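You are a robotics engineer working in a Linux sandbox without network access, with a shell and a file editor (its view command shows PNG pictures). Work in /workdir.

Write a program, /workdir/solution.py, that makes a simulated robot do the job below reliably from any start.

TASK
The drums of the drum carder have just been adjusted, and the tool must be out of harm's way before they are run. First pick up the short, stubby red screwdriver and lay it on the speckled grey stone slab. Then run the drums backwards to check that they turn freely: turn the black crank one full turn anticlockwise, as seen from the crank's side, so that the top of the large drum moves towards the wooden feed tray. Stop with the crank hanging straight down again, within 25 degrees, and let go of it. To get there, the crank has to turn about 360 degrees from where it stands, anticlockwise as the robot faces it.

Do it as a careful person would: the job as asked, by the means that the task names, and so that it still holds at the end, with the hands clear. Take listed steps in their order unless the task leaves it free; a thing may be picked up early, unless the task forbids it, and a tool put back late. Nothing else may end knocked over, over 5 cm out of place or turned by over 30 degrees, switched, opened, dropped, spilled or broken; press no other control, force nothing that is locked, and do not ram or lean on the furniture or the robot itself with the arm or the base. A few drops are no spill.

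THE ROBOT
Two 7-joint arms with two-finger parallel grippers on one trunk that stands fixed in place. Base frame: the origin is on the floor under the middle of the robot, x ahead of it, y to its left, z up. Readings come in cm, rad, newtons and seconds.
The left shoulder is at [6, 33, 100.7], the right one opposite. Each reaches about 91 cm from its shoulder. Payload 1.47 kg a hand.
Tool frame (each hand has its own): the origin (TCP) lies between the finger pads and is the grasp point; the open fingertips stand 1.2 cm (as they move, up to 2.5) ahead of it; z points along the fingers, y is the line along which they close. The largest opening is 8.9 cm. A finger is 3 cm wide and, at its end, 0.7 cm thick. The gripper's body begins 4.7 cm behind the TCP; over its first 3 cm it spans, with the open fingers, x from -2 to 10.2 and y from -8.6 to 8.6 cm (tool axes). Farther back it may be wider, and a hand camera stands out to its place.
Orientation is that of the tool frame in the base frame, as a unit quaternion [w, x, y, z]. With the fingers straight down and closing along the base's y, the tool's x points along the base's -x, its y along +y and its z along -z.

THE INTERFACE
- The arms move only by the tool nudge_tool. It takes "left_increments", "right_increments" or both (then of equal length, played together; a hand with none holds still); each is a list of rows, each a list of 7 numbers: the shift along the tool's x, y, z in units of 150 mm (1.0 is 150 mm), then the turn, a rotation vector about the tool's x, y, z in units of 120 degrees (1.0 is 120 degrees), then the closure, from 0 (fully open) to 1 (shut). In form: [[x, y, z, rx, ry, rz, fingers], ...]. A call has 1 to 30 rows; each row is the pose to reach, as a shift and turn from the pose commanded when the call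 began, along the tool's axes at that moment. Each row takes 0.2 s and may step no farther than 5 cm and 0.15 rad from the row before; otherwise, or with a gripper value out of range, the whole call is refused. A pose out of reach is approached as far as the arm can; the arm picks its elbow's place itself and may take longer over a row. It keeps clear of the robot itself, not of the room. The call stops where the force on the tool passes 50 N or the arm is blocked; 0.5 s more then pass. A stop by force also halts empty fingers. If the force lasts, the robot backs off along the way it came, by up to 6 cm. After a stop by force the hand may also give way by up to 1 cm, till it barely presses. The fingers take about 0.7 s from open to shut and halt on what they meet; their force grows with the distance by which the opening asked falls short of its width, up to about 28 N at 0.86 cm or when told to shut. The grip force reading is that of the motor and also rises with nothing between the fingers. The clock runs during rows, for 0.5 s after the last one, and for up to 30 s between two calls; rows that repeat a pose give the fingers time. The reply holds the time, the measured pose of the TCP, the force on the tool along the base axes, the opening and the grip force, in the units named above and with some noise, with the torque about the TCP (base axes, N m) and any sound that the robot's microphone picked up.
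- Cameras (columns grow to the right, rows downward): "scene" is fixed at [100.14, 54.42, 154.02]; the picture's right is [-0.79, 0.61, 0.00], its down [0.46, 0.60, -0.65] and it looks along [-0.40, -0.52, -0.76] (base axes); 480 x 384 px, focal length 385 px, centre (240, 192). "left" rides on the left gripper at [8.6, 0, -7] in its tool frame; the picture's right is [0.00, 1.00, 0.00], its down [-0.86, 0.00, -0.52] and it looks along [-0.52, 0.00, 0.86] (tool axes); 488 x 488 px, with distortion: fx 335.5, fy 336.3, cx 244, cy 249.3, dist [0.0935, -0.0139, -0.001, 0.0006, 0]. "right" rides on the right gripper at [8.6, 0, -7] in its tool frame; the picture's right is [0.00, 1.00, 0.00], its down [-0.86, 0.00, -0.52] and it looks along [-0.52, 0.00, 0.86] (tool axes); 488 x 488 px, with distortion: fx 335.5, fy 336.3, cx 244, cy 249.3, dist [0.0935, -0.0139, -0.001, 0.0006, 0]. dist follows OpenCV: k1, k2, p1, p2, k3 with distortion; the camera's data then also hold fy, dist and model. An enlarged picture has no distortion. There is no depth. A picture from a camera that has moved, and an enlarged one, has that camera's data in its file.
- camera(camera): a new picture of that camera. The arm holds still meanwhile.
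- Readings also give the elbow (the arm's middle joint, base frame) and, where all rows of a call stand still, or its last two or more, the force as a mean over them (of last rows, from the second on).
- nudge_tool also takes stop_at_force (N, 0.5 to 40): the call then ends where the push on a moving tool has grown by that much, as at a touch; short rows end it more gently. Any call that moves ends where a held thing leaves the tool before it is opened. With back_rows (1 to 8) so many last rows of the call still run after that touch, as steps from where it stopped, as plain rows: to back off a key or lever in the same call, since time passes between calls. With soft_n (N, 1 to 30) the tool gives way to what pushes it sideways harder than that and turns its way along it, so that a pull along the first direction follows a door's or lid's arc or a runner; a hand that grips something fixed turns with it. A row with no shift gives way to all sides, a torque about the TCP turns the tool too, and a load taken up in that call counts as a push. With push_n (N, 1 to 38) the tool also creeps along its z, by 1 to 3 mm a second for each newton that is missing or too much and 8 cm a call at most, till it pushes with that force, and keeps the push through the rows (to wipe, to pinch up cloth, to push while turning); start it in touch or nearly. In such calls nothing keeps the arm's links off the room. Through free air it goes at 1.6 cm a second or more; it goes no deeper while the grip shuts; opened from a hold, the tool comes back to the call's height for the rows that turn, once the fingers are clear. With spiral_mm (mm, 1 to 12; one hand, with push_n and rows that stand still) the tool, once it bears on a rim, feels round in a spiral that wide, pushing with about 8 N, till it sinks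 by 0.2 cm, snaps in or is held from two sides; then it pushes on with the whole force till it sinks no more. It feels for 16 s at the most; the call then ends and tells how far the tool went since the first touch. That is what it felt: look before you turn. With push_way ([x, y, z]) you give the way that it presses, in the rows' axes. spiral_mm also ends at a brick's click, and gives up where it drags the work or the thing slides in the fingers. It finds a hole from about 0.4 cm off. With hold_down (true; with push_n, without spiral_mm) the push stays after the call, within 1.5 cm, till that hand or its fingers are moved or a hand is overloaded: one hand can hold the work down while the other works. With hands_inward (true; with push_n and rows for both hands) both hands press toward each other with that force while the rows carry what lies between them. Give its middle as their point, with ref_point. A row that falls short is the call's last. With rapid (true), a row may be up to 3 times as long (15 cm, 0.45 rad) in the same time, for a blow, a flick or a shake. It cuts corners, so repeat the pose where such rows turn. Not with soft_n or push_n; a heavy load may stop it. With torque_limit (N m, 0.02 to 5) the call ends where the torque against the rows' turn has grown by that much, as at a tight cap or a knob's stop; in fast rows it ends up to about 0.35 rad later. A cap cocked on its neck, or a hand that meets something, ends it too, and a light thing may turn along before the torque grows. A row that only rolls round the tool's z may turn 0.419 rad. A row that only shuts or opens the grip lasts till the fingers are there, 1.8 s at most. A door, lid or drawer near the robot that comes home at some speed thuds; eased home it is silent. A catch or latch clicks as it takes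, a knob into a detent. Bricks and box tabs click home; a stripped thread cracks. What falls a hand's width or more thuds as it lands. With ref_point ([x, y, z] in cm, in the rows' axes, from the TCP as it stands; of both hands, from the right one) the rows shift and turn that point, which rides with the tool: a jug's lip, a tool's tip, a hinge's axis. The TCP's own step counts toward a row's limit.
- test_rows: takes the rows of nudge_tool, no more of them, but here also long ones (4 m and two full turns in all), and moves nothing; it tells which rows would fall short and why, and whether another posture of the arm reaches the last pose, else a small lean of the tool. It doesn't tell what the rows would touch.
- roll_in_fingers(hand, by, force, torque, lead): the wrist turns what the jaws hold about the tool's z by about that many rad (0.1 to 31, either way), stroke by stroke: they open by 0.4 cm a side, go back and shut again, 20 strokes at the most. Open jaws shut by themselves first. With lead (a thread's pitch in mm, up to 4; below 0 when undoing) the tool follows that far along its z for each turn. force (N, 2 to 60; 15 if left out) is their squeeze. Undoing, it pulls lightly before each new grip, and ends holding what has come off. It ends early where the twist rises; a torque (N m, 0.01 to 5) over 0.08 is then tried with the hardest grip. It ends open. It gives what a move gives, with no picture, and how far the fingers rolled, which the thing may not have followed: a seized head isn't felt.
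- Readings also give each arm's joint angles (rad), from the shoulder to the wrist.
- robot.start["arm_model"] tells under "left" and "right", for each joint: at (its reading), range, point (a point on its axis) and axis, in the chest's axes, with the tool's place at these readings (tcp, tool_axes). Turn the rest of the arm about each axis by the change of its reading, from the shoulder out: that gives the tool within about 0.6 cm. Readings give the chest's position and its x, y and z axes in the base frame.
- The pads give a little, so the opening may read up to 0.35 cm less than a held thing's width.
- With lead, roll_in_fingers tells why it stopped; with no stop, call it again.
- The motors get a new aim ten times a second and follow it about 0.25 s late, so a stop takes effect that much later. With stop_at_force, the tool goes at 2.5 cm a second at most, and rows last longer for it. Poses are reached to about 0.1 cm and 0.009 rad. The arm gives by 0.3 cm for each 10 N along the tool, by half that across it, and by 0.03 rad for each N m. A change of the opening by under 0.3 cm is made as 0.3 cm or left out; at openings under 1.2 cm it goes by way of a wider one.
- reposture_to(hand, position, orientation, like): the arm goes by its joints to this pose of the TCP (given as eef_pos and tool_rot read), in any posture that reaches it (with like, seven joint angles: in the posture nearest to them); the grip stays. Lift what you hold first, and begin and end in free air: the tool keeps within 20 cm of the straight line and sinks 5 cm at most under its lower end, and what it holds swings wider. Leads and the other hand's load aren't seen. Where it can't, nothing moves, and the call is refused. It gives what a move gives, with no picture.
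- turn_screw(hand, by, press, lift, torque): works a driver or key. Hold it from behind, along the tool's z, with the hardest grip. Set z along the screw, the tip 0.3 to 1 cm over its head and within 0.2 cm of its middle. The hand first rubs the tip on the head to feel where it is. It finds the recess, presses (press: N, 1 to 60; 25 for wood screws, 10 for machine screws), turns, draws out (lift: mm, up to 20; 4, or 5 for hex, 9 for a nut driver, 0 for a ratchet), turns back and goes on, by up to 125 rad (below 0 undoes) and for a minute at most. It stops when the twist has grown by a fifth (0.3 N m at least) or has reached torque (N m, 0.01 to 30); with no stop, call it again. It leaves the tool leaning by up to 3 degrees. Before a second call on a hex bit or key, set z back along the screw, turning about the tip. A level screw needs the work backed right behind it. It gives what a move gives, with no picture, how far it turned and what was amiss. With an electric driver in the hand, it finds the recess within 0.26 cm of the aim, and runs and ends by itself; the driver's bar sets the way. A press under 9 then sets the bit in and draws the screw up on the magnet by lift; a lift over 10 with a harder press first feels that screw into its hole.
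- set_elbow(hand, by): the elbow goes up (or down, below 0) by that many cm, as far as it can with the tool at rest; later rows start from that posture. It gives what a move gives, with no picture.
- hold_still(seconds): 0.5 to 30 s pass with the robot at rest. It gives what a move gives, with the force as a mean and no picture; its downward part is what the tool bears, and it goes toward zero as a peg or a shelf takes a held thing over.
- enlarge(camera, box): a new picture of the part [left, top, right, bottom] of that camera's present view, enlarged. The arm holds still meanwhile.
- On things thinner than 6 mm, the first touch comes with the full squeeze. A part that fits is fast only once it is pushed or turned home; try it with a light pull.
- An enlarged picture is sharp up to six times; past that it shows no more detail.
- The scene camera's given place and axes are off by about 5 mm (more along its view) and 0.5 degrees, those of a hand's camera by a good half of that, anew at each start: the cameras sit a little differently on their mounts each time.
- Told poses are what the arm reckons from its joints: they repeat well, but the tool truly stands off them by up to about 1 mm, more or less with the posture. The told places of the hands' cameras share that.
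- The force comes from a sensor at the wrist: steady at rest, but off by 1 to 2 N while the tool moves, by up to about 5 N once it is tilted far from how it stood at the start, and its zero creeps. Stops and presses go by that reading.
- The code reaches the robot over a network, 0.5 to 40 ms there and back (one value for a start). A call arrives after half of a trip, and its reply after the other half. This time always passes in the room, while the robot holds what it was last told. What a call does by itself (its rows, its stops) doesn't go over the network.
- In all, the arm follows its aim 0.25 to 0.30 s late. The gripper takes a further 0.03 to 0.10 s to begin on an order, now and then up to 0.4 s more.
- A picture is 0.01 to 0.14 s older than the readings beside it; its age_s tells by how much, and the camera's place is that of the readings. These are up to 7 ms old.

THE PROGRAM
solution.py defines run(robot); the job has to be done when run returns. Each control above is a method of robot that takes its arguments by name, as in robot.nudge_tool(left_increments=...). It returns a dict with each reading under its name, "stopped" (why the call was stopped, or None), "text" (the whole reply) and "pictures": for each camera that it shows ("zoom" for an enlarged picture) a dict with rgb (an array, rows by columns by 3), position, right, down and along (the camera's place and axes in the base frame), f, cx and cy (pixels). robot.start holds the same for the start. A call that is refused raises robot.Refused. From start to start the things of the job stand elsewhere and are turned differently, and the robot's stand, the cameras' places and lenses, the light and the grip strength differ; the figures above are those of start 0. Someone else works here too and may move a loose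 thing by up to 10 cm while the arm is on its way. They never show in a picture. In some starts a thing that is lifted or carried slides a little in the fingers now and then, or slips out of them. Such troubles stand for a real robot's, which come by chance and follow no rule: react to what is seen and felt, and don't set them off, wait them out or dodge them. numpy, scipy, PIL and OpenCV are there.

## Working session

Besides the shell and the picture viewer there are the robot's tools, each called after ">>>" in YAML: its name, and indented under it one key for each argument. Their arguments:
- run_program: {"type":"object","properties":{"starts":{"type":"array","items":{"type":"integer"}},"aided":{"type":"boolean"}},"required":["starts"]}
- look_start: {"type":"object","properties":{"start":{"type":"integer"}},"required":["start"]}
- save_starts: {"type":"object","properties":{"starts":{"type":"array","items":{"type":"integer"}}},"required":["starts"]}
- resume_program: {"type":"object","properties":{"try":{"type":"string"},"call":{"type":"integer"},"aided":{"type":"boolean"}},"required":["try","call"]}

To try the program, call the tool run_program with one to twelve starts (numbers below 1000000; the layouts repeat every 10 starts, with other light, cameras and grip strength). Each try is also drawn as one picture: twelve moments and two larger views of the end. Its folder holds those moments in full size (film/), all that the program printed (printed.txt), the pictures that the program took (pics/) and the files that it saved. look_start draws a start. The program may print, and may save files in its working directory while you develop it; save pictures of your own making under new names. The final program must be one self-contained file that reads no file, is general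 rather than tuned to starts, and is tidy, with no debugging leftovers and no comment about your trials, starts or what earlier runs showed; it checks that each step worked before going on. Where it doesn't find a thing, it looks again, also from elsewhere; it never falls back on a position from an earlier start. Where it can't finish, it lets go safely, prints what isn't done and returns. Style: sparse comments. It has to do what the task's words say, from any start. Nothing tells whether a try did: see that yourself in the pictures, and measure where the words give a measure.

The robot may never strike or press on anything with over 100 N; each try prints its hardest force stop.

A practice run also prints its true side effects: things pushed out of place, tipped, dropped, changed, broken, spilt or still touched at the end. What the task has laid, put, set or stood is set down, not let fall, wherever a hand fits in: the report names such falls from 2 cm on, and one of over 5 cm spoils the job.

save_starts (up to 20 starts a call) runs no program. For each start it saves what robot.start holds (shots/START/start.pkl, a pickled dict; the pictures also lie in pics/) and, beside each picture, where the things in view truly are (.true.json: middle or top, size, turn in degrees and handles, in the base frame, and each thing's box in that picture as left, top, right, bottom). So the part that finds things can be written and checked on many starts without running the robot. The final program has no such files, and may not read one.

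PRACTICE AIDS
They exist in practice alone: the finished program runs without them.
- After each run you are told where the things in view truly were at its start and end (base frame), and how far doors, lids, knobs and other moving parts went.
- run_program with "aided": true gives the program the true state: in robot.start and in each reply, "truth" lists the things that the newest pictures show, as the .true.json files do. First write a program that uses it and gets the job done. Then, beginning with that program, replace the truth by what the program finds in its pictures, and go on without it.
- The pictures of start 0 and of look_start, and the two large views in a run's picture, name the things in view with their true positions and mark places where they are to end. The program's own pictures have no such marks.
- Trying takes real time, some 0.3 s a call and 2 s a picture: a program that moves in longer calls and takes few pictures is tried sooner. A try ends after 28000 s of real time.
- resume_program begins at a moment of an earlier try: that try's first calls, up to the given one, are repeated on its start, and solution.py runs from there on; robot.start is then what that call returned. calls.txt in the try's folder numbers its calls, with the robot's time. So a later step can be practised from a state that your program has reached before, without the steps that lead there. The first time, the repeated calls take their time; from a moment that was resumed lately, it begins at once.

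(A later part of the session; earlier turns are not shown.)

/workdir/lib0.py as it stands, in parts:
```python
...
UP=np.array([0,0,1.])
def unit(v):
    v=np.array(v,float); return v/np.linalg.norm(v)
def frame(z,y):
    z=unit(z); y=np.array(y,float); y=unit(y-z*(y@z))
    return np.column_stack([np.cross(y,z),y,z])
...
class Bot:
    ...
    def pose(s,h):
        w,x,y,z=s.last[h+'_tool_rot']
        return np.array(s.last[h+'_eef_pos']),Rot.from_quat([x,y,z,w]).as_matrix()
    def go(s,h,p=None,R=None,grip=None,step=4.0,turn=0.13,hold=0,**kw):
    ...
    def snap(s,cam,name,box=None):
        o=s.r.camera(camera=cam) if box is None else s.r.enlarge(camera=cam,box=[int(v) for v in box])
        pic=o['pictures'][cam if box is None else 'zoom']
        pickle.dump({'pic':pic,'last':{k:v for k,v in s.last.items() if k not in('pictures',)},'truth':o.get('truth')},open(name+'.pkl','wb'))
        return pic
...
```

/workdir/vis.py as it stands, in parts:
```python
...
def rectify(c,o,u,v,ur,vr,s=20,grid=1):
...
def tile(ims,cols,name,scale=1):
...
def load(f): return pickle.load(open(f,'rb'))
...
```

>>> run_program:
  starts: [7]
  aided: true

```text
start 7: the program ran to its end; ended at 24 s after 21 calls; force stops 0; side effects: none; picture: runs/003_start7/film.png
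truly, at the start (base frame, cm): stubby screwdriver middle [73.2, -9.9, 85.9], turned 135.0 degrees; granite slab middle [55.5, 18.0, 80.8], turned 58.0 degrees; crank middle [45.2, -15.7, 87.0], turned to 0.0 degrees (shut 0.0, open 360.0); crank side rear block screw middle [46.7, -20.1, 93.2], turned to -0.0 degrees (shut 0.0, open 360.0); crank side bearing block middle [48.0, -18.7, 91.1], slid to -0.08 (shut -0.2, open 0.4); crank side front block screw middle [51.9, -14.9, 93.2], turned to -0.0 degrees (shut 0.0, open 360.0); yellow hold-down lever middle [39.6, -29.7, 88.8], turned to 0.0 degrees (shut 0.0, open 90.0); hold-down jaw middle [41.5, -27.7, 87.9], slid to -0.01 (shut -0.1, open 0.2); rear cap screw middle [56.5, -10.3, 92.9], turned to -0.0 degrees (shut 0.0, open 360.0); fibre guard middle [57.8, -11.4, 92.9], slid to 0.0 (shut 0.0, open 0.8); fibre guard screw middle [57.8, -11.5, 92.8], turned to -0.0 degrees (shut 0.0, open 360.0); crank grip middle [40.5, -12.9, 79.8], turned to 0.0 degrees (shut 0.0, open 360.0); front cap screw middle [61.2, -5.4, 92.9], turned to -0.0 degrees (shut 0.0, open 360.0); large drum middle [57.6, -27.5, 90.0], turned to 0.0 degrees (shut 0.0, open 360.0); ink pad middle [29.0, 26.9, 80.8], turned 135.0 degrees; drum carder middle [63.8, -21.8, 87.7], turned 135.0 degrees
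truly, at the end (base frame, cm): stubby screwdriver middle [73.2, -9.9, 85.9], turned 135.0 degrees; granite slab middle [55.5, 18.0, 80.8], turned 58.0 degrees; crank middle [45.2, -15.7, 87.0], turned to 0.0 degrees (shut 0.0, open 360.0); crank side bearing block middle [48.0, -18.7, 91.1], slid to -0.08 (shut -0.2, open 0.4); crank side rear block screw middle [46.7, -20.1, 93.2], turned to -0.0 degrees (shut 0.0, open 360.0); crank grip middle [40.5, -12.9, 79.8], turned to 0.0 degrees (shut 0.0, open 360.0); swivel bearing middle [49.1, -18.8, 90.0], turned to 0.2 degrees (shut -2.0, open 2.0); crank side front block screw middle [51.9, -14.9, 93.2], turned to -0.0 degrees (shut 0.0, open 360.0); fibre guard middle [57.8, -11.4, 92.9], slid to 0.0 (shut 0.0, open 0.8); hold-down jaw middle [41.5, -27.7, 87.9], slid to -0.01 (shut -0.1, open 0.2); yellow hold-down lever middle [39.6, -29.7, 88.8], turned to 0.0 degrees (shut 0.0, open 90.0); large drum middle [57.6, -27.5, 90.0], turned to 0.0 degrees (shut 0.0, open 360.0); drum carder middle [63.8, -21.8, 87.7], turned 135.0 degrees; small drum middle [68.2, -18.7, 88.9], turned to 0.0 degrees (shut 0.0, open 360.0); pulley side bearing block middle [66.9, -37.7, 91.1], slid to 0.01 (shut -0.2, open 0.4); pulley side rear block screw middle [65.7, -39.0, 93.2], turned to -0.0 degrees (shut 0.0, open 360.0)
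truly, parts that move: crank turns from 0 (shut) to 360 (open) degrees: 0 at the start, 0 to 0 on the way, 0 at the end; crank side rear block screw turns from 0 (shut) to 360 (open) degrees: -0 at the start, -0 to -0 on the way, -0 at the end; crank side bearing block slides from -2 (shut) to 4 (open) mm: -0.8 at the start, -0.8 to -0.8 on the way, -0.8 at the end; crank side front block screw turns from 0 (shut) to 360 (open) degrees: -0 at the start, -0 to -0 on the way, -0 at the end; yellow hold-down lever turns from 0 (shut) to 90 (open) degrees: 0 at the start, 0 to 0 on the way, 0 at the end; hold-down jaw slides from -1 (shut) to 2 (open) mm: -0.1 at the start, -0.1 to -0.1 on the way, -0.1 at the end; rear cap screw turns from 0 (shut) to 360 (open) degrees: -0 at the start, -0 to -0 on the way, -0 at the end; fibre guard slides from 0 (shut) to 8 (open) mm: 0 at the start, 0 to 0 on the way, 0 at the end
go right [ 30. -45. 115.] err 0.07 0.002 None [0.918, -1.025, -0.597, 2.023, -0.553, 1.991, -2.81] 8.89 [0.0, -0.2, 0.1] 3.0
go left [ 45.  20. 115.] err 0.05 0.006 None [0.581, -0.192, -0.225, 1.714, -0.038, 1.616, -1.497] 8.89 [-0.1, -0.1, 0.4] 5.6
go left [ 45.  20. 115.] err 0.05 0.007 None [0.405, -0.454, -0.134, 2.053, 0.117, 1.239, -0.536] 8.89 [0.0, 0.1, -0.6] 8.0
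go left [ 68.5  -4.3 108. ] err 0.3 0.005 None [0.508, 0.51, -0.012, 1.227, 0.194, 0.887, -0.372] 8.89 [0.4, -0.2, 0.1] 11.2
go left [69.9 -5.7 98. ] err 0.06 0.004 None [0.539, 0.62, -0.03, 1.346, 0.246, 0.661, -0.421] 8.89 [0.4, 0.1, -0.3] 13.2
go left [ 71.4   1.4 100. ] err 0.1 0.005 None [0.656, 0.489, -0.227, 1.564, -0.047, 0.482, -0.361] 8.89 [0.4, 0.3, -0.1] 15.2
go left [ 59.3   4.9 100. ] err 0.13 0.004 None [-0.569, 0.178, 1.127, 2.096, 1.976, 0.124, -2.234] 8.89 [0.4, -0.3, -1.0] 17.2
go left [51.6  7.  97. ] err 0.08 0.008 None [-0.613, -0.122, 0.99, 2.615, 2.642, 0.988, -2.78] 8.89 [0.6, 0.0, -1.1] 18.6
go left [40.2  4.2 97. ] err 0.12 0.005 None [-0.218, -0.599, 0.981, 2.902, 2.967, 0.955, -2.553] 8.89 [0.3, 0.1, -1.1] 19.8
go left [33.2 -2.9 95. ] err 7.8 0.005 None [-0.002, -0.494, 0.829, 2.896, 3.074, 0.906, -2.742] 8.89 [0.5, 0.2, -1.0] 20.6
go left [ 38.8  -8.5 105. ] err 0.06 0.006 None [1.063, 0.232, -0.136, 1.506, 3.074, -0.871, -2.96] 8.89 [0.1, 0.0, 0.1] 22.9
go left [40.2 -9.9 92. ] err 0.19 0.005 None [0.737, 0.363, 0.304, 1.731, 2.745, -0.565, -2.649] 8.89 [0.6, 0.4, -0.3] 24.4
```

```bash
cd /workdir; python3 -c "
from vis import *
d='runs/003_start7/'
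tile([load(d+'L%d.pkl'%n)['pic']['rgb'] for n in (1,2,3,4,5,6,8,9)],4,'v/z.png',1)
"
```

```text
(no output)
```

View /workdir/v/z.png

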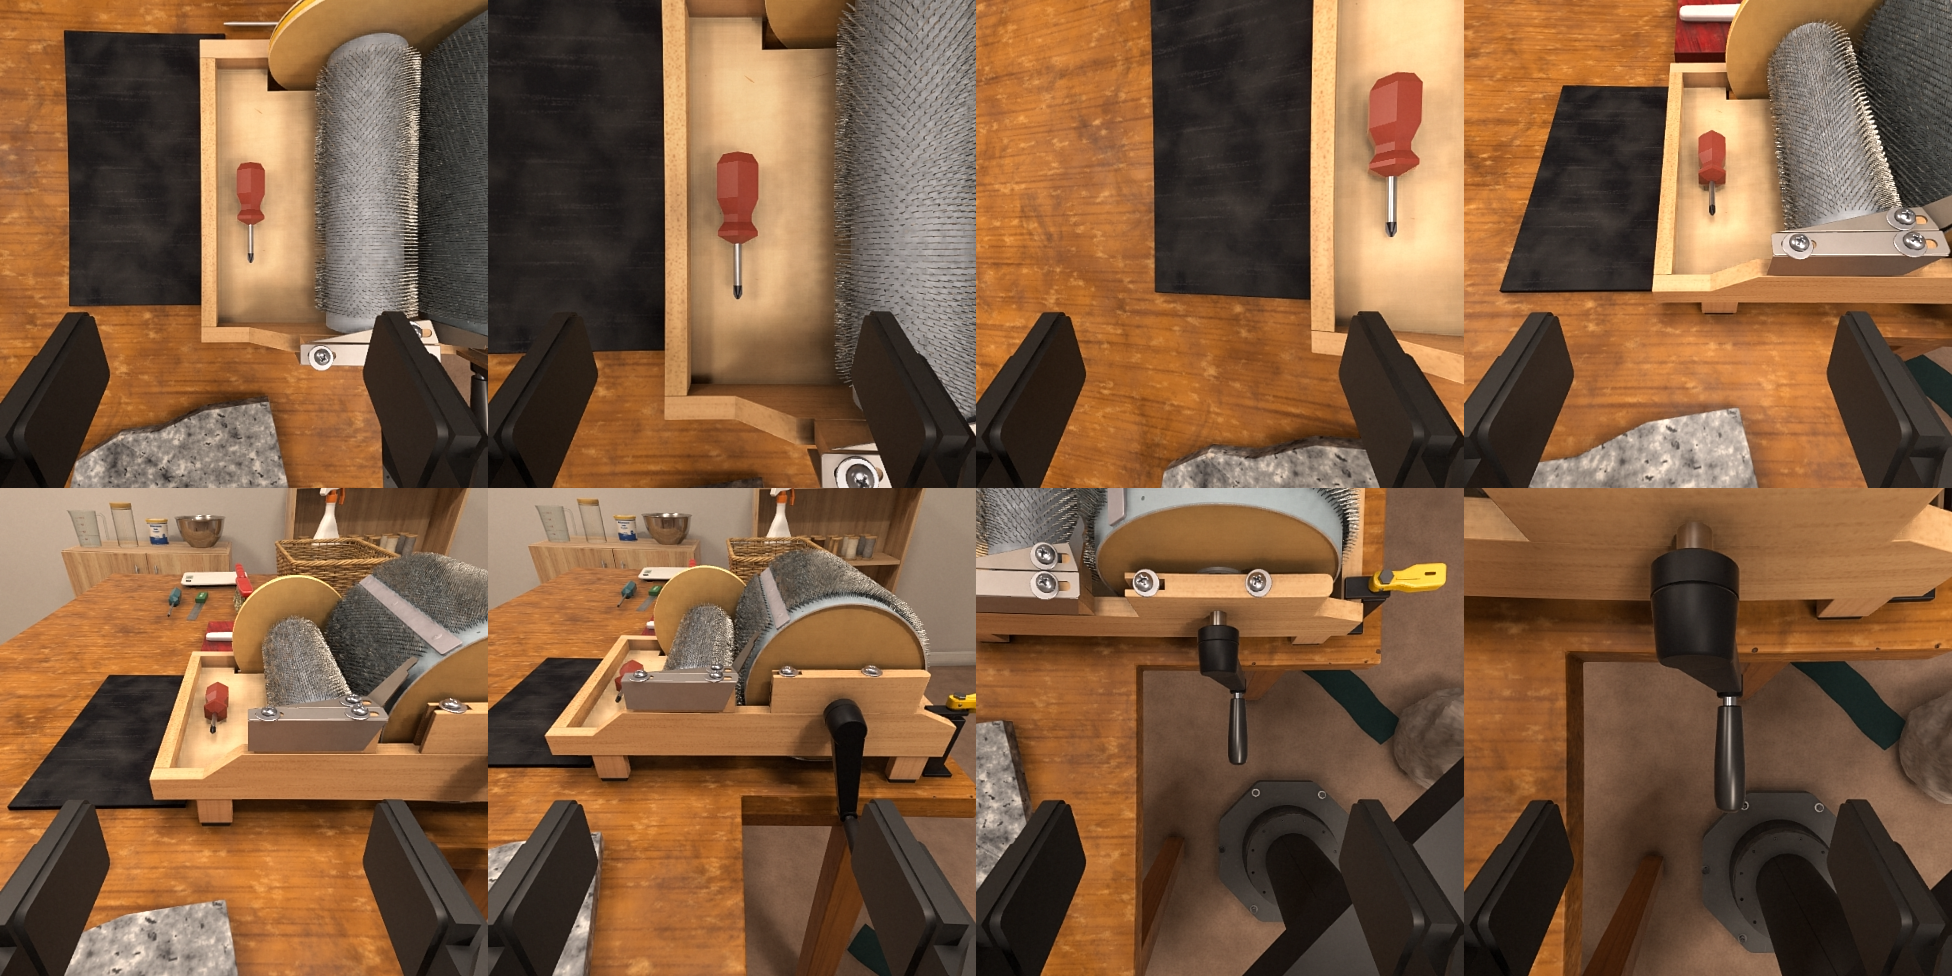

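```bash
cd /workdir; python3 -c "
from vis import *
d='runs/003_start7/'
a=np.array([1,-1,0])/2**.5;b=np.array([1,1,0])/2**.5;Z=np.array([0,0,1.]);O=np.array([45.9,-15.6,0])
L=lambda n:load(d+'L%d.pkl'%n)['pic']
ims=[rectify(L(6),O+2.5*a,-b,-Z,(-30,14),(-102,-78),21),rectify(L(5),O+2.5*a,-b,-Z,(-30,14),(-102,-78),21),
rectify(L(1),O+87*Z,-b,-a,(-30,-8),(-33,1),21),rectify(L(8),O+79.8*Z,-b,-a,(-14,14),(-6,14),32)]
ims[2]=np.hstack([ims[2],rectify(L(2),O+87*Z,-b,-a,(-30,-8),(-33,1),21)])
im=np.vstack([np.hstack(ims[:2])]);
tile([np.hstack(ims[:2])],1,'v/z.png',1); tile(ims[2:],2,'v/z2.png',1)
"
```

```text
(no output)
```

View /workdir/v/z.png

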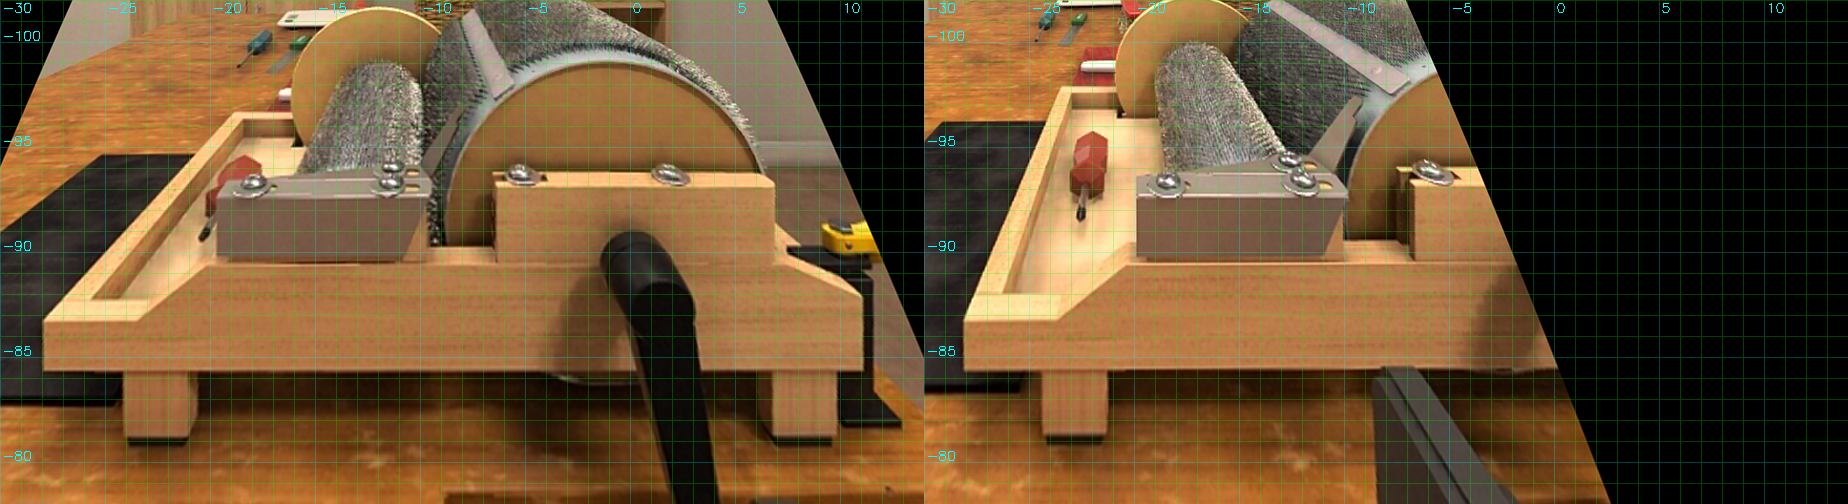

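View /workdir/v/z2.png

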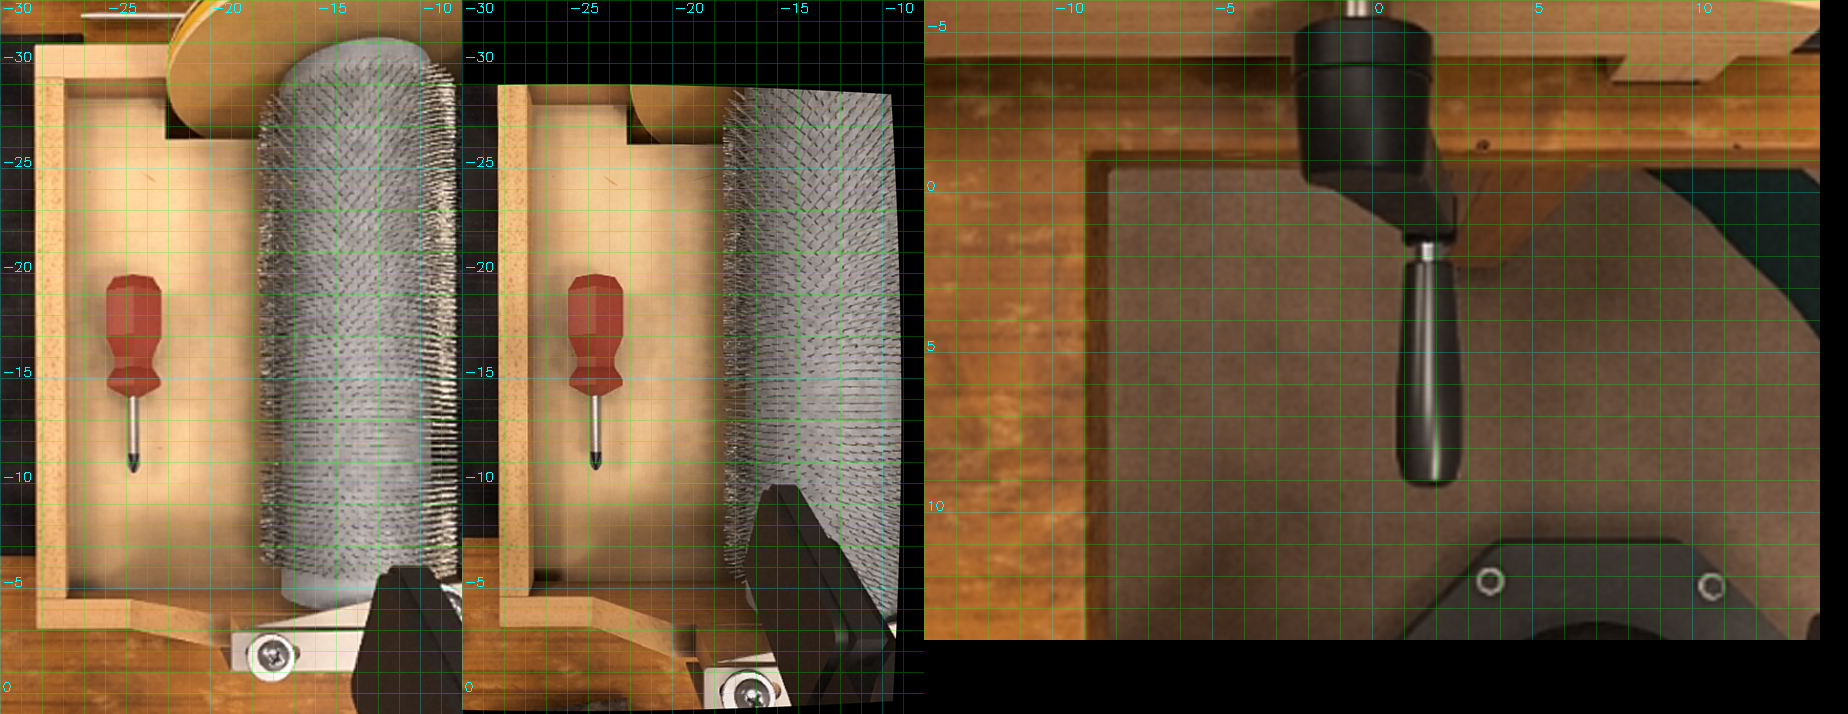

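```bash
cd /workdir; cat > geo.py <<'E'
import numpy as np
from scipy.spatial.transform import Rotation as Rot
def boxpts(x,y,z,n=0.6):
    g=[np.linspace(lo,hi,max(2,int(np.ceil(abs(hi-lo)/n))+1)) for lo,hi in (x,y,z)]
    I=np.stack(np.meshgrid(*[np.arange(len(v)) for v in g],indexing='ij'),-1).reshape(-1,3)
    edge=sum((I[:,k]==0)|(I[:,k]==len(g[k])-1) for k in range(3))
    I=I[edge>=2]
    return np.column_stack([g[k][I[:,k]] for k in range(3)])
def tipz(w): return 5.5*np.sqrt(1-((w/2-0.9)/5.5)**2)-3.0
def gripper(w):
    h=w/2; tip=tipz(w); th=np.arcsin((h-0.9)/5.5)+np.radians(23.5)
    el=np.array([3.5+5.7*np.sin(th),-9.35+5.7*np.cos(th)])
    F=[boxpts((-1.6,1.6),(h,h+0.75),(tip-4,tip)),boxpts((-0.9,0.9),(h+0.75,h+1.4),(tip-4,tip-0.9))]
    for p,q,x in (((h+1.5,tip-4.0),el,0.8),(el,(4.5,-9),0.6),((h+1.5,tip-4.0),(h+1.5,tip-5.2),1.5)):
        for s in np.linspace(0,1,9):
            y,z=np.array(p)*(1-s)+np.array(q)*s
            F.append([[x,y,z],[-x,y,z]])
    F=np.vstack(F); F=np.vstack([F,F*[1,-1,1]])
    B=[boxpts((-x,x),(-y,y),(z,z),1.0) for z,x,y in ((-4.7,2.0,4.6),(-5.3,2.2,5.1),(-6.3,2.3,5.1),(-7.3,2.45,5.1),(-8.3,2.6,5.1),(-9.5,2.8,5.0),(-11,3.0,4.8),(-13,3.4,4.6),(-15,3.7,4.2))]
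    B+=[boxpts((-5.5,-3),(-1.7,1.7),(-12,-8.2),1),boxpts((7.4,10.9),(-1.4,1.4),(-10,-6.4),1.5)]
    t=np.linspace(0,2*np.pi,16,endpoint=False)
    B+=[np.column_stack([4.2*np.cos(t),4.2*np.sin(t),0*t+z]) for z in (-17,-20,-23,-26)]
    return F,np.vstack(B)
def sbox(P,lo,hi):
    d=np.maximum(np.array(lo)-P,P-np.array(hi))
    return np.linalg.norm(np.maximum(d,0),axis=-1)+np.minimum(d.max(-1),0)
def scyl(P,a0,a1,b,z,r):
    d=np.stack([np.hypot(P[...,1]-b,P[...,2]-z)-r,np.maximum(a0-P[...,0],P[...,0]-a1)],-1)
    return np.linalg.norm(np.maximum(d,0),axis=-1)+np.minimum(d.max(-1),0)
def parts(P):
    wall=np.maximum(sbox(P,(3.1,-11,84),(4.6,28.2,89.3)),np.minimum(P[...,2]-86.5,((P[...,1]-20.3)*2.8+(P[...,2]-89.3)*3.5)/4.48))
    return dict(lip=sbox(P,(3.1,26.8,84),(31,28.2,86.5)),wall=wall,cap=sbox(P,(2.7,10,89),(5.2,19.8,93.0)),
      small=scyl(P,5,28,13.6,88.9,4.4),large=scyl(P,5,28,0,90,10),pulley=scyl(P,27.3,29,13.6,88.9,8.8),far=sbox(P,(29.4,-11,84),(31,28.2,86.5)),block=sbox(P,(3.1,-6.7,84),(4.6,6.6,93.5)))
E
cat > t2.py <<'E'
from geo import *
import itertools
for w in (8.9,5.3,4): 
    th=np.arcsin((w/2-0.9)/5.5)+np.radians(23.5); print(w,tipz(w),3.5+5.7*np.sin(th),-9.35+5.7*np.cos(th))
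# carder frame axes: (a,b,z) is right handed
piv={'L0':(53,-15.6),'L1':(49.5,-5),'L2':(45.9,-15.6),'L3':(53,-8.5),'L9':(56.5,-12.1)}
A=np.array([1,-1])/2**.5;Bv=np.array([1,1])/2**.5
def margin(p,R,S):
    c=p-24.7*R[:,2]-S; ax=c@R[:,2]; rad=np.linalg.norm(c-ax*R[:,2])
    return 64.89-np.hypot(ax,rad-7.6)
for name,ga,D,w in (('handle',17.7,2.8,4.0),('neck',16,2.8,4.0),('shaft',12.3,0.5,2.0)):
  F,Bd=gripper(w); Fc,_=gripper(D)
  print(name)
  for tilt in (0,20,30,35,40,45,50,55,60):
    best=[]
    for yaw in (0,10,20):
      bb=None
      for lean in range(-10,36,3):
        t=np.radians(tilt)
        R0=np.column_stack([[np.cos(t),0,np.sin(t)],[0,-1,0],[np.sin(t),0,-np.cos(t)]])
        R=Rot.from_euler('z',-yaw,degrees=True).as_matrix()@Rot.from_euler('x',-lean,degrees=True).as_matrix()@R0
        # lowest pad corner in mid plane
        c=np.array([-1.6*(tilt>0),0,tipz(w)])
        up=R@R0.T@[0,0,1]
        low=(F@R.T)[:,2].min()-(R@c)[2]
        depth=(85.9-84.75+low)/up[2]
        p=np.array([ga,23.3,85.9])-depth*up-R@c
        P=np.vstack([F,Bd])@R.T+p
        d={k:v.min() for k,v in parts(P).items()}; k=min(d,key=d.get)
        if depth>0.4 and (bb is None or d[k]>bb[0]): bb=(d[k],k,lean,depth,p,R)
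      ms=[]
      for L,v in piv.items():
        s=np.array([6,33])-v; ms.append(margin(bb[4],bb[5],np.array([s@A,s@Bv,100.7])))
      print('  tilt',tilt,'yaw',yaw,'clear %.2f %s lean %d depth %.2f'%bb[:4],np.round(ms,1))
E
python3 t2.py
```

```text
8.9 1.2008927622589933 8.609962263188145 -6.824473189848678
5.3 2.2141634036535525 7.317961493790547 -5.1176046933287695
4 2.3888774341229917 6.772396884549993 -4.682943258327845
handle
  tilt 0 yaw 0 clear 0.09 lip lean 2 depth 1.05 [-16.7  -8.8 -10.6 -13.4 -18.1]
  tilt 0 yaw 10 clear -0.06 lip lean 8 depth 0.77 [-18.1 -10.4 -12.  -15.  -19.6]
  tilt 0 yaw 20 clear -0.30 pulley lean 14 depth 0.50 [-20.4 -12.9 -14.2 -17.4 -22. ]
  tilt 20 yaw 0 clear 0.04 lip lean 5 depth 0.91 [ -9.6  -2.   -3.4  -6.5 -11.2]
  tilt 20 yaw 10 clear 0.17 lip lean 2 depth 1.05 [ -9.8  -2.2  -3.6  -6.8 -11.4]
  tilt 20 yaw 20 clear 0.35 lip lean 2 depth 1.05 [-10.6  -3.1  -4.4  -7.6 -12.2]
  tilt 30 yaw 0 clear 0.04 lip lean 5 depth 0.91 [-5.6  1.9  0.7 -2.6 -7.2]
  tilt 30 yaw 10 clear 0.12 lip lean 2 depth 1.05 [-6.1  1.4  0.2 -3.1 -7.7]
  tilt 30 yaw 20 clear 0.28 lip lean -1 depth 1.10 [-6.5  0.8 -0.2 -3.7 -8.2]
  tilt 35 yaw 0 clear 0.04 lip lean 5 depth 0.91 [-3.8  3.7  2.5 -0.8 -5.4]
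  tilt 35 yaw 10 clear 0.09 lip lean 2 depth 1.05 [-4.4  3.   1.9 -1.5 -6.1]
  tilt 35 yaw 20 clear 0.23 lip lean -1 depth 1.10 [-5.   2.2  1.3 -2.3 -6.8]
  tilt 40 yaw 0 clear 0.03 lip lean 8 depth 0.77 [-2.4  4.9  3.9  0.4 -4.2]
  tilt 40 yaw 10 clear 0.05 lip lean 5 depth 0.91 [-3.3  3.9  3.  -0.6 -5.1]
  tilt 40 yaw 20 clear 0.20 small lean -4 depth 0.96 [-3.1  4.1  3.2 -0.3 -4.9]
  tilt 45 yaw 0 clear 0.00 lip lean 8 depth 0.77 [-1.   6.4  5.3  1.9 -2.7]
  tilt 45 yaw 10 clear 0.03 lip lean 5 depth 0.91 [-1.9  5.3  4.5  0.8 -3.7]
  tilt 45 yaw 20 clear 0.25 lip lean -4 depth 0.96 [-2.   5.2  4.4  0.8 -3.8]
  tilt 50 yaw 0 clear -0.06 lip lean 11 depth 0.64 [ 0.1  7.3  6.4  2.9 -1.7]
  tilt 50 yaw 10 clear -0.03 lip lean 5 depth 0.91 [-0.7  6.4  5.7  2.  -2.5]
  tilt 50 yaw 20 clear 0.18 lip lean -4 depth 0.96 [-1.   6.1  5.4  1.7 -2.8]
  tilt 55 yaw 0 clear -0.04 lip lean 11 depth 0.64 [ 1.2  8.5  7.4  4.  -0.6]
  tilt 55 yaw 10 clear -0.11 lip lean 5 depth 0.91 [ 0.4  7.5  6.7  3.  -1.5]
  tilt 55 yaw 20 clear 0.10 lip lean -4 depth 0.96 [-0.1  6.8  6.3  2.4 -2.1]
  tilt 60 yaw 0 clear -0.12 lip lean 14 depth 0.50 [1.9 9.2 8.1 4.7 0.1]
  tilt 60 yaw 10 clear -0.12 lip lean 5 depth 0.91 [ 1.2  8.3  7.5  3.9 -0.6]
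  tilt 60 yaw 20 clear 0.21 small lean -7 depth 0.82 [ 0.9  7.9  7.3  3.5 -1. ]
neck
  tilt 0 yaw 0 clear 0.09 lip lean 2 depth 1.05 [-15.   -7.2  -9.  -11.8 -16.5]
  tilt 0 yaw 10 clear -0.02 lip lean 2 depth 1.05 [-15.2  -7.4  -9.2 -11.9 -16.6]
  tilt 0 yaw 20 clear -0.01 lip lean 2 depth 1.05 [-15.3  -7.5  -9.3 -12.1 -16.8]
  tilt 20 yaw 0 clear 0.04 lip lean 5 depth 0.91 [-7.9 -0.4 -1.8 -5.  -9.6]
  tilt 20 yaw 10 clear 0.17 lip lean 2 depth 1.05 [-8.2 -0.7 -2.  -5.2 -9.8]
  tilt 20 yaw 20 clear 0.35 lip lean 2 depth 1.05 [ -9.   -1.6  -2.8  -6.1 -10.7]
  tilt 30 yaw 0 clear 0.04 lip lean 5 depth 0.91 [-3.9  3.5  2.3 -1.  -5.6]
  tilt 30 yaw 10 clear 0.12 lip lean 2 depth 1.05 [-4.4  2.9  1.8 -1.6 -6.2]
  tilt 30 yaw 20 clear 0.28 lip lean -1 depth 1.10 [-4.9  2.4  1.4 -2.1 -6.7]
  tilt 35 yaw 0 clear 0.04 lip lean 5 depth 0.91 [-2.2  5.3  4.1  0.7 -3.9]
  tilt 35 yaw 10 clear 0.09 lip lean 2 depth 1.05 [-2.8  4.5  3.5  0.  -4.5]
  tilt 35 yaw 20 clear 0.23 lip lean -1 depth 1.10 [-3.4  3.7  2.9 -0.7 -5.3]
  tilt 40 yaw 0 clear 0.03 lip lean 8 depth 0.77 [-0.8  6.5  5.5  2.  -2.6]
  tilt 40 yaw 10 clear 0.05 lip lean 5 depth 0.91 [-1.7  5.4  4.7  1.  -3.6]
  tilt 40 yaw 20 clear 0.20 small lean -4 depth 0.96 [-1.5  5.7  4.9  1.2 -3.3]
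  tilt 45 yaw 0 clear 0.00 lip lean 8 depth 0.77 [ 0.6  7.9  7.   3.4 -1.1]
  tilt 45 yaw 10 clear 0.03 lip lean 5 depth 0.91 [-0.3  6.8  6.1  2.3 -2.2]
  tilt 45 yaw 20 clear 0.25 lip lean -4 depth 0.96 [-0.4  6.7  6.   2.3 -2.2]
  tilt 50 yaw 0 clear -0.06 lip lean 11 depth 0.64 [ 1.7  8.9  8.   4.4 -0.1]
  tilt 50 yaw 10 clear -0.03 lip lean 5 depth 0.91 [ 0.9  8.   7.3  3.5 -1. ]
  tilt 50 yaw 20 clear 0.18 lip lean -4 depth 0.96 [ 0.6  7.6  7.   3.2 -1.3]
  tilt 55 yaw 0 clear -0.09 lip lean 14 depth 0.50 [2.6 9.7 8.9 5.3 0.7]
  tilt 55 yaw 10 clear -0.11 lip lean 5 depth 0.91 [1.9 9.  8.3 4.6 0.1]
  tilt 55 yaw 20 clear 0.10 lip lean -4 depth 0.96 [ 1.4  8.3  7.9  4.  -0.5]
  tilt 60 yaw 0 clear -0.12 lip lean 14 depth 0.50 [ 3.5 10.7  9.7  6.2  1.7]
  tilt 60 yaw 10 clear -0.12 lip lean 5 depth 0.91 [2.8 9.8 9.2 5.4 0.9]
  tilt 60 yaw 20 clear 0.21 small lean -7 depth 0.82 [2.5 9.4 8.9 5.  0.5]
shaft
  tilt 0 yaw 0 clear 0.98 lip lean 8 depth 0.92 [-12.4  -4.9  -6.2  -9.4 -14. ]
  tilt 0 yaw 10 clear 0.92 lip lean 5 depth 1.00 [-12.3  -4.7  -6.2  -9.3 -13.9]
  tilt 0 yaw 20 clear 0.88 lip lean 5 depth 1.00 [-12.7  -5.1  -6.6  -9.6 -14.2]
  tilt 20 yaw 0 clear 0.98 lip lean 8 depth 0.92 [-4.8  2.4  1.5 -2.  -6.6]
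  tilt 20 yaw 10 clear 1.08 lip lean 5 depth 1.00 [-5.3  2.   1.  -2.5 -7. ]
  tilt 20 yaw 20 clear 1.19 lip lean 5 depth 1.00 [-6.3  0.8  0.  -3.6 -8.1]
  tilt 30 yaw 0 clear 0.98 lip lean 8 depth 0.92 [-0.8  6.4  5.6  1.9 -2.6]
  tilt 30 yaw 10 clear 0.96 lip lean 8 depth 0.92 [-2.   4.9  4.4  0.5 -4. ]
  tilt 30 yaw 20 clear 1.07 lip lean 5 depth 1.00 [-2.9  4.   3.6 -0.4 -4.8]
  tilt 35 yaw 0 clear 0.91 cap lean 11 depth 0.83 [ 0.7  7.7  7.1  3.3 -1.2]
  tilt 35 yaw 10 clear 0.87 lip lean 11 depth 0.83 [-0.8  5.9  5.7  1.6 -2.9]
  tilt 35 yaw 20 clear 1.00 lip lean 5 depth 1.00 [-1.3  5.4  5.2  1.1 -3.3]
  tilt 40 yaw 0 clear 0.68 lip lean 20 depth 0.59 [ 1.4  8.   7.9  3.7 -0.7]
  tilt 40 yaw 10 clear 0.74 cap lean 11 depth 0.83 [ 0.8  7.5  7.3  3.2 -1.2]
  tilt 40 yaw 20 clear 0.94 lip lean 5 depth 1.00 [ 0.1  6.8  6.7  2.5 -1.9]
  tilt 45 yaw 0 clear 0.60 cap lean 20 depth 0.59 [3.  9.6 9.5 5.3 0.9]
  tilt 45 yaw 10 clear 0.69 lip lean 14 depth 0.75 [ 1.8  8.4  8.4  4.1 -0.3]
  tilt 45 yaw 20 clear 0.84 lip lean 5 depth 1.00 [ 1.4  8.   8.   3.7 -0.7]
  tilt 50 yaw 0 clear 0.54 lip lean 23 depth 0.51 [ 4.2 10.7 10.7  6.4  2. ]
  tilt 50 yaw 10 clear 0.65 lip lean 14 depth 0.75 [3.2 9.7 9.8 5.5 1.1]
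  tilt 50 yaw 20 clear 0.67 lip lean 8 depth 0.92 [ 2.   8.4  8.6  4.2 -0.2]
  tilt 55 yaw 0 clear 0.38 lip lean 26 depth 0.43 [ 5.2 11.7 11.7  7.4  3.1]
  tilt 55 yaw 10 clear 0.41 lip lean 14 depth 0.75 [ 4.4 10.9 11.   6.7  2.3]
  tilt 55 yaw 20 clear 0.50 lip lean 8 depth 0.92 [3.1 9.4 9.7 5.2 0.9]
  tilt 60 yaw 0 clear 0.22 cap lean 26 depth 0.43 [ 6.3 12.9 12.7  8.6  4.2]
  tilt 60 yaw 10 clear 0.22 lip lean 14 depth 0.75 [ 5.5 12.  12.   7.7  3.3]
  tilt 60 yaw 20 clear 0.21 lip lean 8 depth 0.92 [ 4.  10.2 10.6  6.1  1.8]
```

```bash
cd /workdir; (cat lib0.py; cat geo.py; cat kin.py | grep -v '^def frame' | head -n -2; cat <<'E'
def T(o,n):
    for t in o['truth']:
        if t['name']==n: return t
def tilted(az,tilt,lean):
    t=np.radians(tilt)
    R0=np.column_stack([[np.cos(t),0,np.sin(t)],[0,-1,0],[np.sin(t),0,-np.cos(t)]])
    return Rot.from_euler('z',az,degrees=True).as_matrix()@Rot.from_euler('x',-lean,degrees=True).as_matrix()@R0
def margin(p,R,S):
    c=p-24.7*R[:,2]-S; ax=c@R[:,2]; rad=np.linalg.norm(c-ax*R[:,2])
    return 64.89-np.hypot(ax,rad-7.6)
def run(robot):
    B=Bot(robot); st=robot.start
    tr=st['truth']; print(type(tr), tr if not isinstance(tr,list) else tr[0])
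    a=unit([1,-1,0]);b=unit([1,1,0]); O=np.array(T(st,'crank')['pivot'])*[1,1,0]
    C=np.column_stack([a,b,UP])
    W=lambda x,y,z:O+a*x+b*y+UP*z
    B.go('right',[32,-35,115])
    B.go('left',[45,20,115],frame(-UP,[-1,0.3,0]))
    B.go('left',[45,20,115],tilted(-35,20,0))
    B.go('left',W(3,25,100),tilted(-45,50,5))
    def look(n):
        o=robot.camera(camera='left'); s=T(o,'stubby screwdriver'); g=T(o,'granite slab'); print(n,s,g and g['centre']); return s
    s=look('first')
    w=2.2;F,Bd=gripper(w)
    S=np.array([6,33,100.7]); best=None
    c0=np.array(s['centre']); az=s['yaw']-180; u=np.array([np.cos(np.radians(az)),np.sin(np.radians(az)),0])
    for ga in (-3.4,-2.9):
      for tilt in range(30,61,5):
        for yaw in (0,5,10,15):
          for lean in range(0,25,4):
            R=tilted(az-yaw,tilt,lean); R0=tilted(az-yaw,tilt,0)
            c=np.array([-1.6,0,tipz(w)]); up=R@R0.T@UP
            low=(F@R.T)[:,2].min()-(R@c)[2]
            depth=(1.15+low)/up[2]
            p=c0+ga*u-depth*up-R@c
            P=(np.vstack([F,Bd])@R.T+p-O)@C
            d=min(v.min() for v in parts(P).values()); m=margin(p,R,S)
            sc=min(d,0.8)+min(m,3)*0.3+depth*0.8-yaw*0.004
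            if m>0.8 and (best is None or sc>best[0]): best=(sc,d,m,depth,ga,tilt,yaw,lean,p,R)
    print(np.round(best[:8],2)); p,R=best[8:]
    back=unit(UP-R[:,2])
    B.go('left',p+7*back,R,grip=1-w/8.88)
    look('pre')
    B.go('left',p+2*back,R,step=2)
    B.go('left',p,R,step=0.5,stop_at_force=5)
    look('at')
    B.go('left',grip=1,hold=3); print(B.last['text'])
    look('shut')
    B.go('left',p+6*back+b,R,step=1.5); look('lift')
    o=robot.camera(camera='scene'); g=np.array(T(o,'granite slab')['centre'])
    d=g-c0; d[2]=-3.0
    B.go('left',p+d+6*UP,R,step=3); look('over')
    B.go('left',p+d-UP,R,step=0.5,stop_at_force=4); look('down')
    B.go('left',grip=1-w/8.88,hold=3)
    B.go('left',p+d+10*back,R,step=3); look('after')
    B.go('left',[45,35,115],tilted(-20,20,0))
    piv=np.array(T(st,'crank')['pivot']); h=np.array(T(st,'crank')['handles'][0])-piv
    r=np.hypot(h@b,h[2]); f0=np.arctan2(-h@b,-h[2]); print(r,np.degrees(f0))
    R=tilted(135,-15,0)
    at=lambda f:piv-7.2*a+r*(-b*np.sin(f)-UP*np.cos(f))-1.1*R[:,2]
    B.go('right',at(f0)+UP*28,R); B.snap('right','R1')
    B.go('right',at(f0)-R[:,2]*12,R); B.snap('right','R2')
    B.go('right',at(f0)-R[:,2]*5,R,grip=0.5); B.snap('right','R3')
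    B.go('right',at(f0),R,step=1,stop_at_force=8)
    B.go('right',grip=1,hold=4); B.snap('right','R4')
    pc=at(f0)
    for k in range(8):
        rows=[[float(v) for v in np.r_[R.T@(at(f0+np.radians(45*k+5*j))-pc)/15,0,0,0,1]] for j in range(1,10)]
        pc=at(f0+np.radians(45*k+45))
        B.last=robot.nudge_tool(right_increments=rows); o=robot.camera(camera='right')
        print(k,B.last['stopped'],np.round(C.T@(B.pose('right')[0]-pc),2),np.round(C.T@B.last['right_force'],1),B.last['right_moment'],B.last['right_width'],(T(o,'crank') or {}).get('now'),B.last['right_joint angles'])
        if B.last['stopped']: break
    B.go('right',grip=0.5,hold=3)
    B.go('right',pc-R[:,2]*12,R); B.snap('right','R5')
E
) > solution.py; python3 -c "import solution"
```

```text
(no output)
```

>>> run_program:
  starts: [9]
  aided: true

```text
start 9: the program ran to its end; ended at 64 s after 51 calls; force stops 0; side effects: none; picture: runs/004_start9/film.png
truly, at the start (base frame, cm): stubby screwdriver middle [83.8, -6.3, 85.9], turned 135.0 degrees; granite slab middle [80.4, 30.9, 80.8], turned -20.0 degrees; crank middle [55.8, -12.2, 87.0], turned to 0.0 degrees (shut 0.0, open 360.0); crank side rear block screw middle [57.3, -16.5, 93.2], turned to -0.0 degrees (shut 0.0, open 360.0); yellow hold-down lever middle [50.2, -26.2, 88.8], turned to 0.0 degrees (shut 0.0, open 90.0); hold-down jaw middle [52.1, -24.1, 87.9], slid to -0.01 (shut -0.1, open 0.2); crank side bearing block middle [58.6, -15.2, 91.1], slid to -0.08 (shut -0.2, open 0.4); crank side front block screw middle [62.5, -11.3, 93.2], turned to -0.0 degrees (shut 0.0, open 360.0); ink pad middle [39.6, 30.4, 80.8], turned 135.0 degrees; crank grip middle [51.1, -9.3, 79.8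], turned to 0.0 degrees (shut 0.0, open 360.0); rear cap screw middle [67.1, -6.7, 92.9], turned to -0.0 degrees (shut 0.0, open 360.0); fibre guard middle [68.4, -7.9, 92.9], slid to 0.0 (shut 0.0, open 0.8); fibre guard screw middle [68.4, -8.0, 92.8], turned to -0.0 degrees (shut 0.0, open 360.0); large drum middle [68.2, -23.9, 90.0], turned to 0.0 degrees (shut 0.0, open 360.0); front cap screw middle [71.8, -1.9, 92.9], turned to -0.0 degrees (shut 0.0, open 360.0)
truly, at the end (base frame, cm): stubby screwdriver middle [80.2, 30.6, 82.9], turned 125.0 degrees; granite slab middle [80.4, 30.9, 80.8], turned -20.0 degrees; crank middle [55.8, -12.2, 87.0], turned to -360.1 degrees (shut 0.0, open 360.0); crank grip middle [51.0, -9.3, 79.8], turned to -360.2 degrees (shut 0.0, open 360.0); crank side rear block screw middle [57.3, -16.5, 93.2], turned to 0.0 degrees (shut 0.0, open 360.0); crank side bearing block middle [58.6, -15.2, 91.1], slid to -0.08 (shut -0.2, open 0.4); yellow hold-down lever middle [50.2, -26.2, 88.8], turned to 0.0 degrees (shut 0.0, open 90.0); fibre guard middle [68.4, -7.9, 92.9], slid to 0.0 (shut 0.0, open 0.8); large drum middle [68.2, -23.9, 90.0], turned to -360.1 degrees (shut 0.0, open 360.0); drum carder middle [74.4, -18.3, 87.7], turned 135.0 degrees; small drum middle [78.8, -15.2, 88.9], turned to -72.0 degrees (shut 0.0, open 360.0); ink pad middle [39.6, 30.4, 80.8], turned 135.0 degrees; sponge middle [55.2, 42.4, 81.6]
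truly, parts that move: crank turns from 0 (shut) to 360 (open) degrees: 0 at the start, -360.1 to 0 on the way, -360.1 at the end; crank side rear block screw turns from 0 (shut) to 360 (open) degrees: -0 at the start, -0 to -0 on the way, 0 at the end; yellow hold-down lever turns from 0 (shut) to 90 (open) degrees: 0 at the start, 0 to 0 on the way, 0 at the end; hold-down jaw slides from -1 (shut) to 2 (open) mm: -0.1 at the start, -0.1 to -0.1 on the way, -0.1 at the end; crank side bearing block slides from -2 (shut) to 4 (open) mm: -0.8 at the start, -0.8 to -0.8 on the way, -0.8 at the end; crank side front block screw turns from 0 (shut) to 360 (open) degrees: -0 at the start, -0 to -0 on the way, 0 at the end; crank grip turns from 0 (shut) to 360 (open) degrees: 0 at the start, -360.2 to 0 on the way, -360.2 at the end; rear cap screw turns from 0 (shut) to 360 (open) degrees: -0 at the start, -0 to -0 on the way, 0 at the end
} [80.4, 30.9, 80.8]
go left [78.1 34.2 84.7] err 0.02 0.009 None [-0.269, 0.934, 0.028, 1.232, 1.127, 1.082, -1.738] 2.2 [1.1, -0.4, -0.4] 25.9
go left [75.9 38.3 93.7] err 0.15 0.007 None [-0.332, 0.759, 0.002, 1.283, 1.063, 1.206, -1.649] 2.2 [0.9, 0.1, -0.3] 27.4
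after {'name': 'stubby screwdriver', 'centre': [80.2, 30.6, 82.9], 'size': [9.5, 3.1, 2.7], 'yaw': 125.0, 'tilt': 0, 'foot_top_z': [81.6, 84.3]} [80.4, 30.9, 80.8]
go left [ 45.  35. 115.] err 0.18 0.006 None [-0.237, -0.532, 0.063, 2.119, 0.218, 1.25, -0.564] 2.2 [0.3, -0.1, 0.3] 30.1
10.37713833385679 10.601683464434288
go right [ 49.9  -8.2 108.9] err 0.17 0.002 None [0.911, 0.037, -0.284, 1.679, -0.251, 1.388, -1.689] 8.87 [0.2, 0.1, 0.3] 33.3
go right [47.7 -6.  92.5] err 0.08 0.002 None [0.902, 0.117, -0.234, 2.053, -0.284, 0.962, -1.524] 8.87 [0.0, 0.1, -0.1] 35.6
go right [48.9 -7.2 85.7] err 0.04 0.001 None [0.935, 0.234, -0.319, 2.124, -0.267, 0.771, -1.541] 4.48 [-0.3, 0.2, 0.2] 36.6
go right [49.9 -8.2 80.9] err 0.06 0.003 None [0.895, 0.337, -0.312, 2.15, -0.262, 0.639, -1.546] 4.48 [-0.1, -0.2, 0.1] 39.2
go right [49.8 -8.2 80.8] err 0.01 0.003 None [0.895, 0.339, -0.312, 2.15, -0.262, 0.639, -1.545] 2.0 [-0.8, -0.5, 1.8] 41.2
0 None [-0.05 -0.05  0.05] [-1.8  2.9 -0.8] [-0.23, -0.29, -0.14] 2.0 -45.3 [0.908, 0.049, -0.342, 2.372, -0.379, 0.702, -1.501]
1 None [-0.06  0.02 -0.1 ] [-1.   4.7 -3.4] [-0.07, -0.13, -0.09] 2.0 -89.4 [0.902, -0.147, -0.316, 2.332, -0.379, 0.932, -1.543]
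2 None [-0.04 -0.02 -0.07] [-1.6 -1.5 -1.3] [0.07, 0.08, -0.06] 2.0 -134.3 [0.909, -0.072, -0.295, 2.059, -0.305, 1.126, -1.611]
3 None [-0.   -0.01 -0.  ] [-0.4 -0.3  1.4] [0.07, 0.1, -0.07] 2.0 -179.5 [0.892, 0.185, -0.281, 1.719, -0.216, 1.21, -1.667]
4 None [ 0.02 -0.04  0.14] [-0.6 -2.8  3.8] [0.13, 0.14, -0.03] 2.0 -223.7 [0.899, 0.449, -0.318, 1.487, -0.126, 1.185, -1.696]
5 None [ 0.02  0.03 -0.12] [-0.4  3.5 -0.1] [0.07, 0.1, -0.09] 2.0 -270.3 [0.871, 0.572, -0.286, 1.529, -0.117, 1.021, -1.663]
6 None [ 0.02 -0.11 -0.13] [-0.6  1.9 -1.4] [-0.06, -0.08, -0.14] 2.0 -315.7 [0.881, 0.522, -0.288, 1.813, -0.162, 0.791, -1.609]
7 None [-0.03 -0.01 -0.03] [-1.1  1.9 -0.6] [-0.16, -0.15, -0.15] 2.0 -360.0 [0.946, 0.344, -0.363, 2.15, -0.234, 0.634, -1.564]
go right [49.8 -8.1 80.8] err 0.01 0.002 None [0.946, 0.344, -0.363, 2.15, -0.234, 0.634, -1.564] 4.45 [-0.1, -0.1, 0.0] 62.2
go right [47.7 -6.  92.5] err 0.09 0.002 None [0.99, 0.119, -0.326, 2.054, -0.272, 0.96, -1.534] 4.45 [0.0, 0.3, 0.4] 64.3
```

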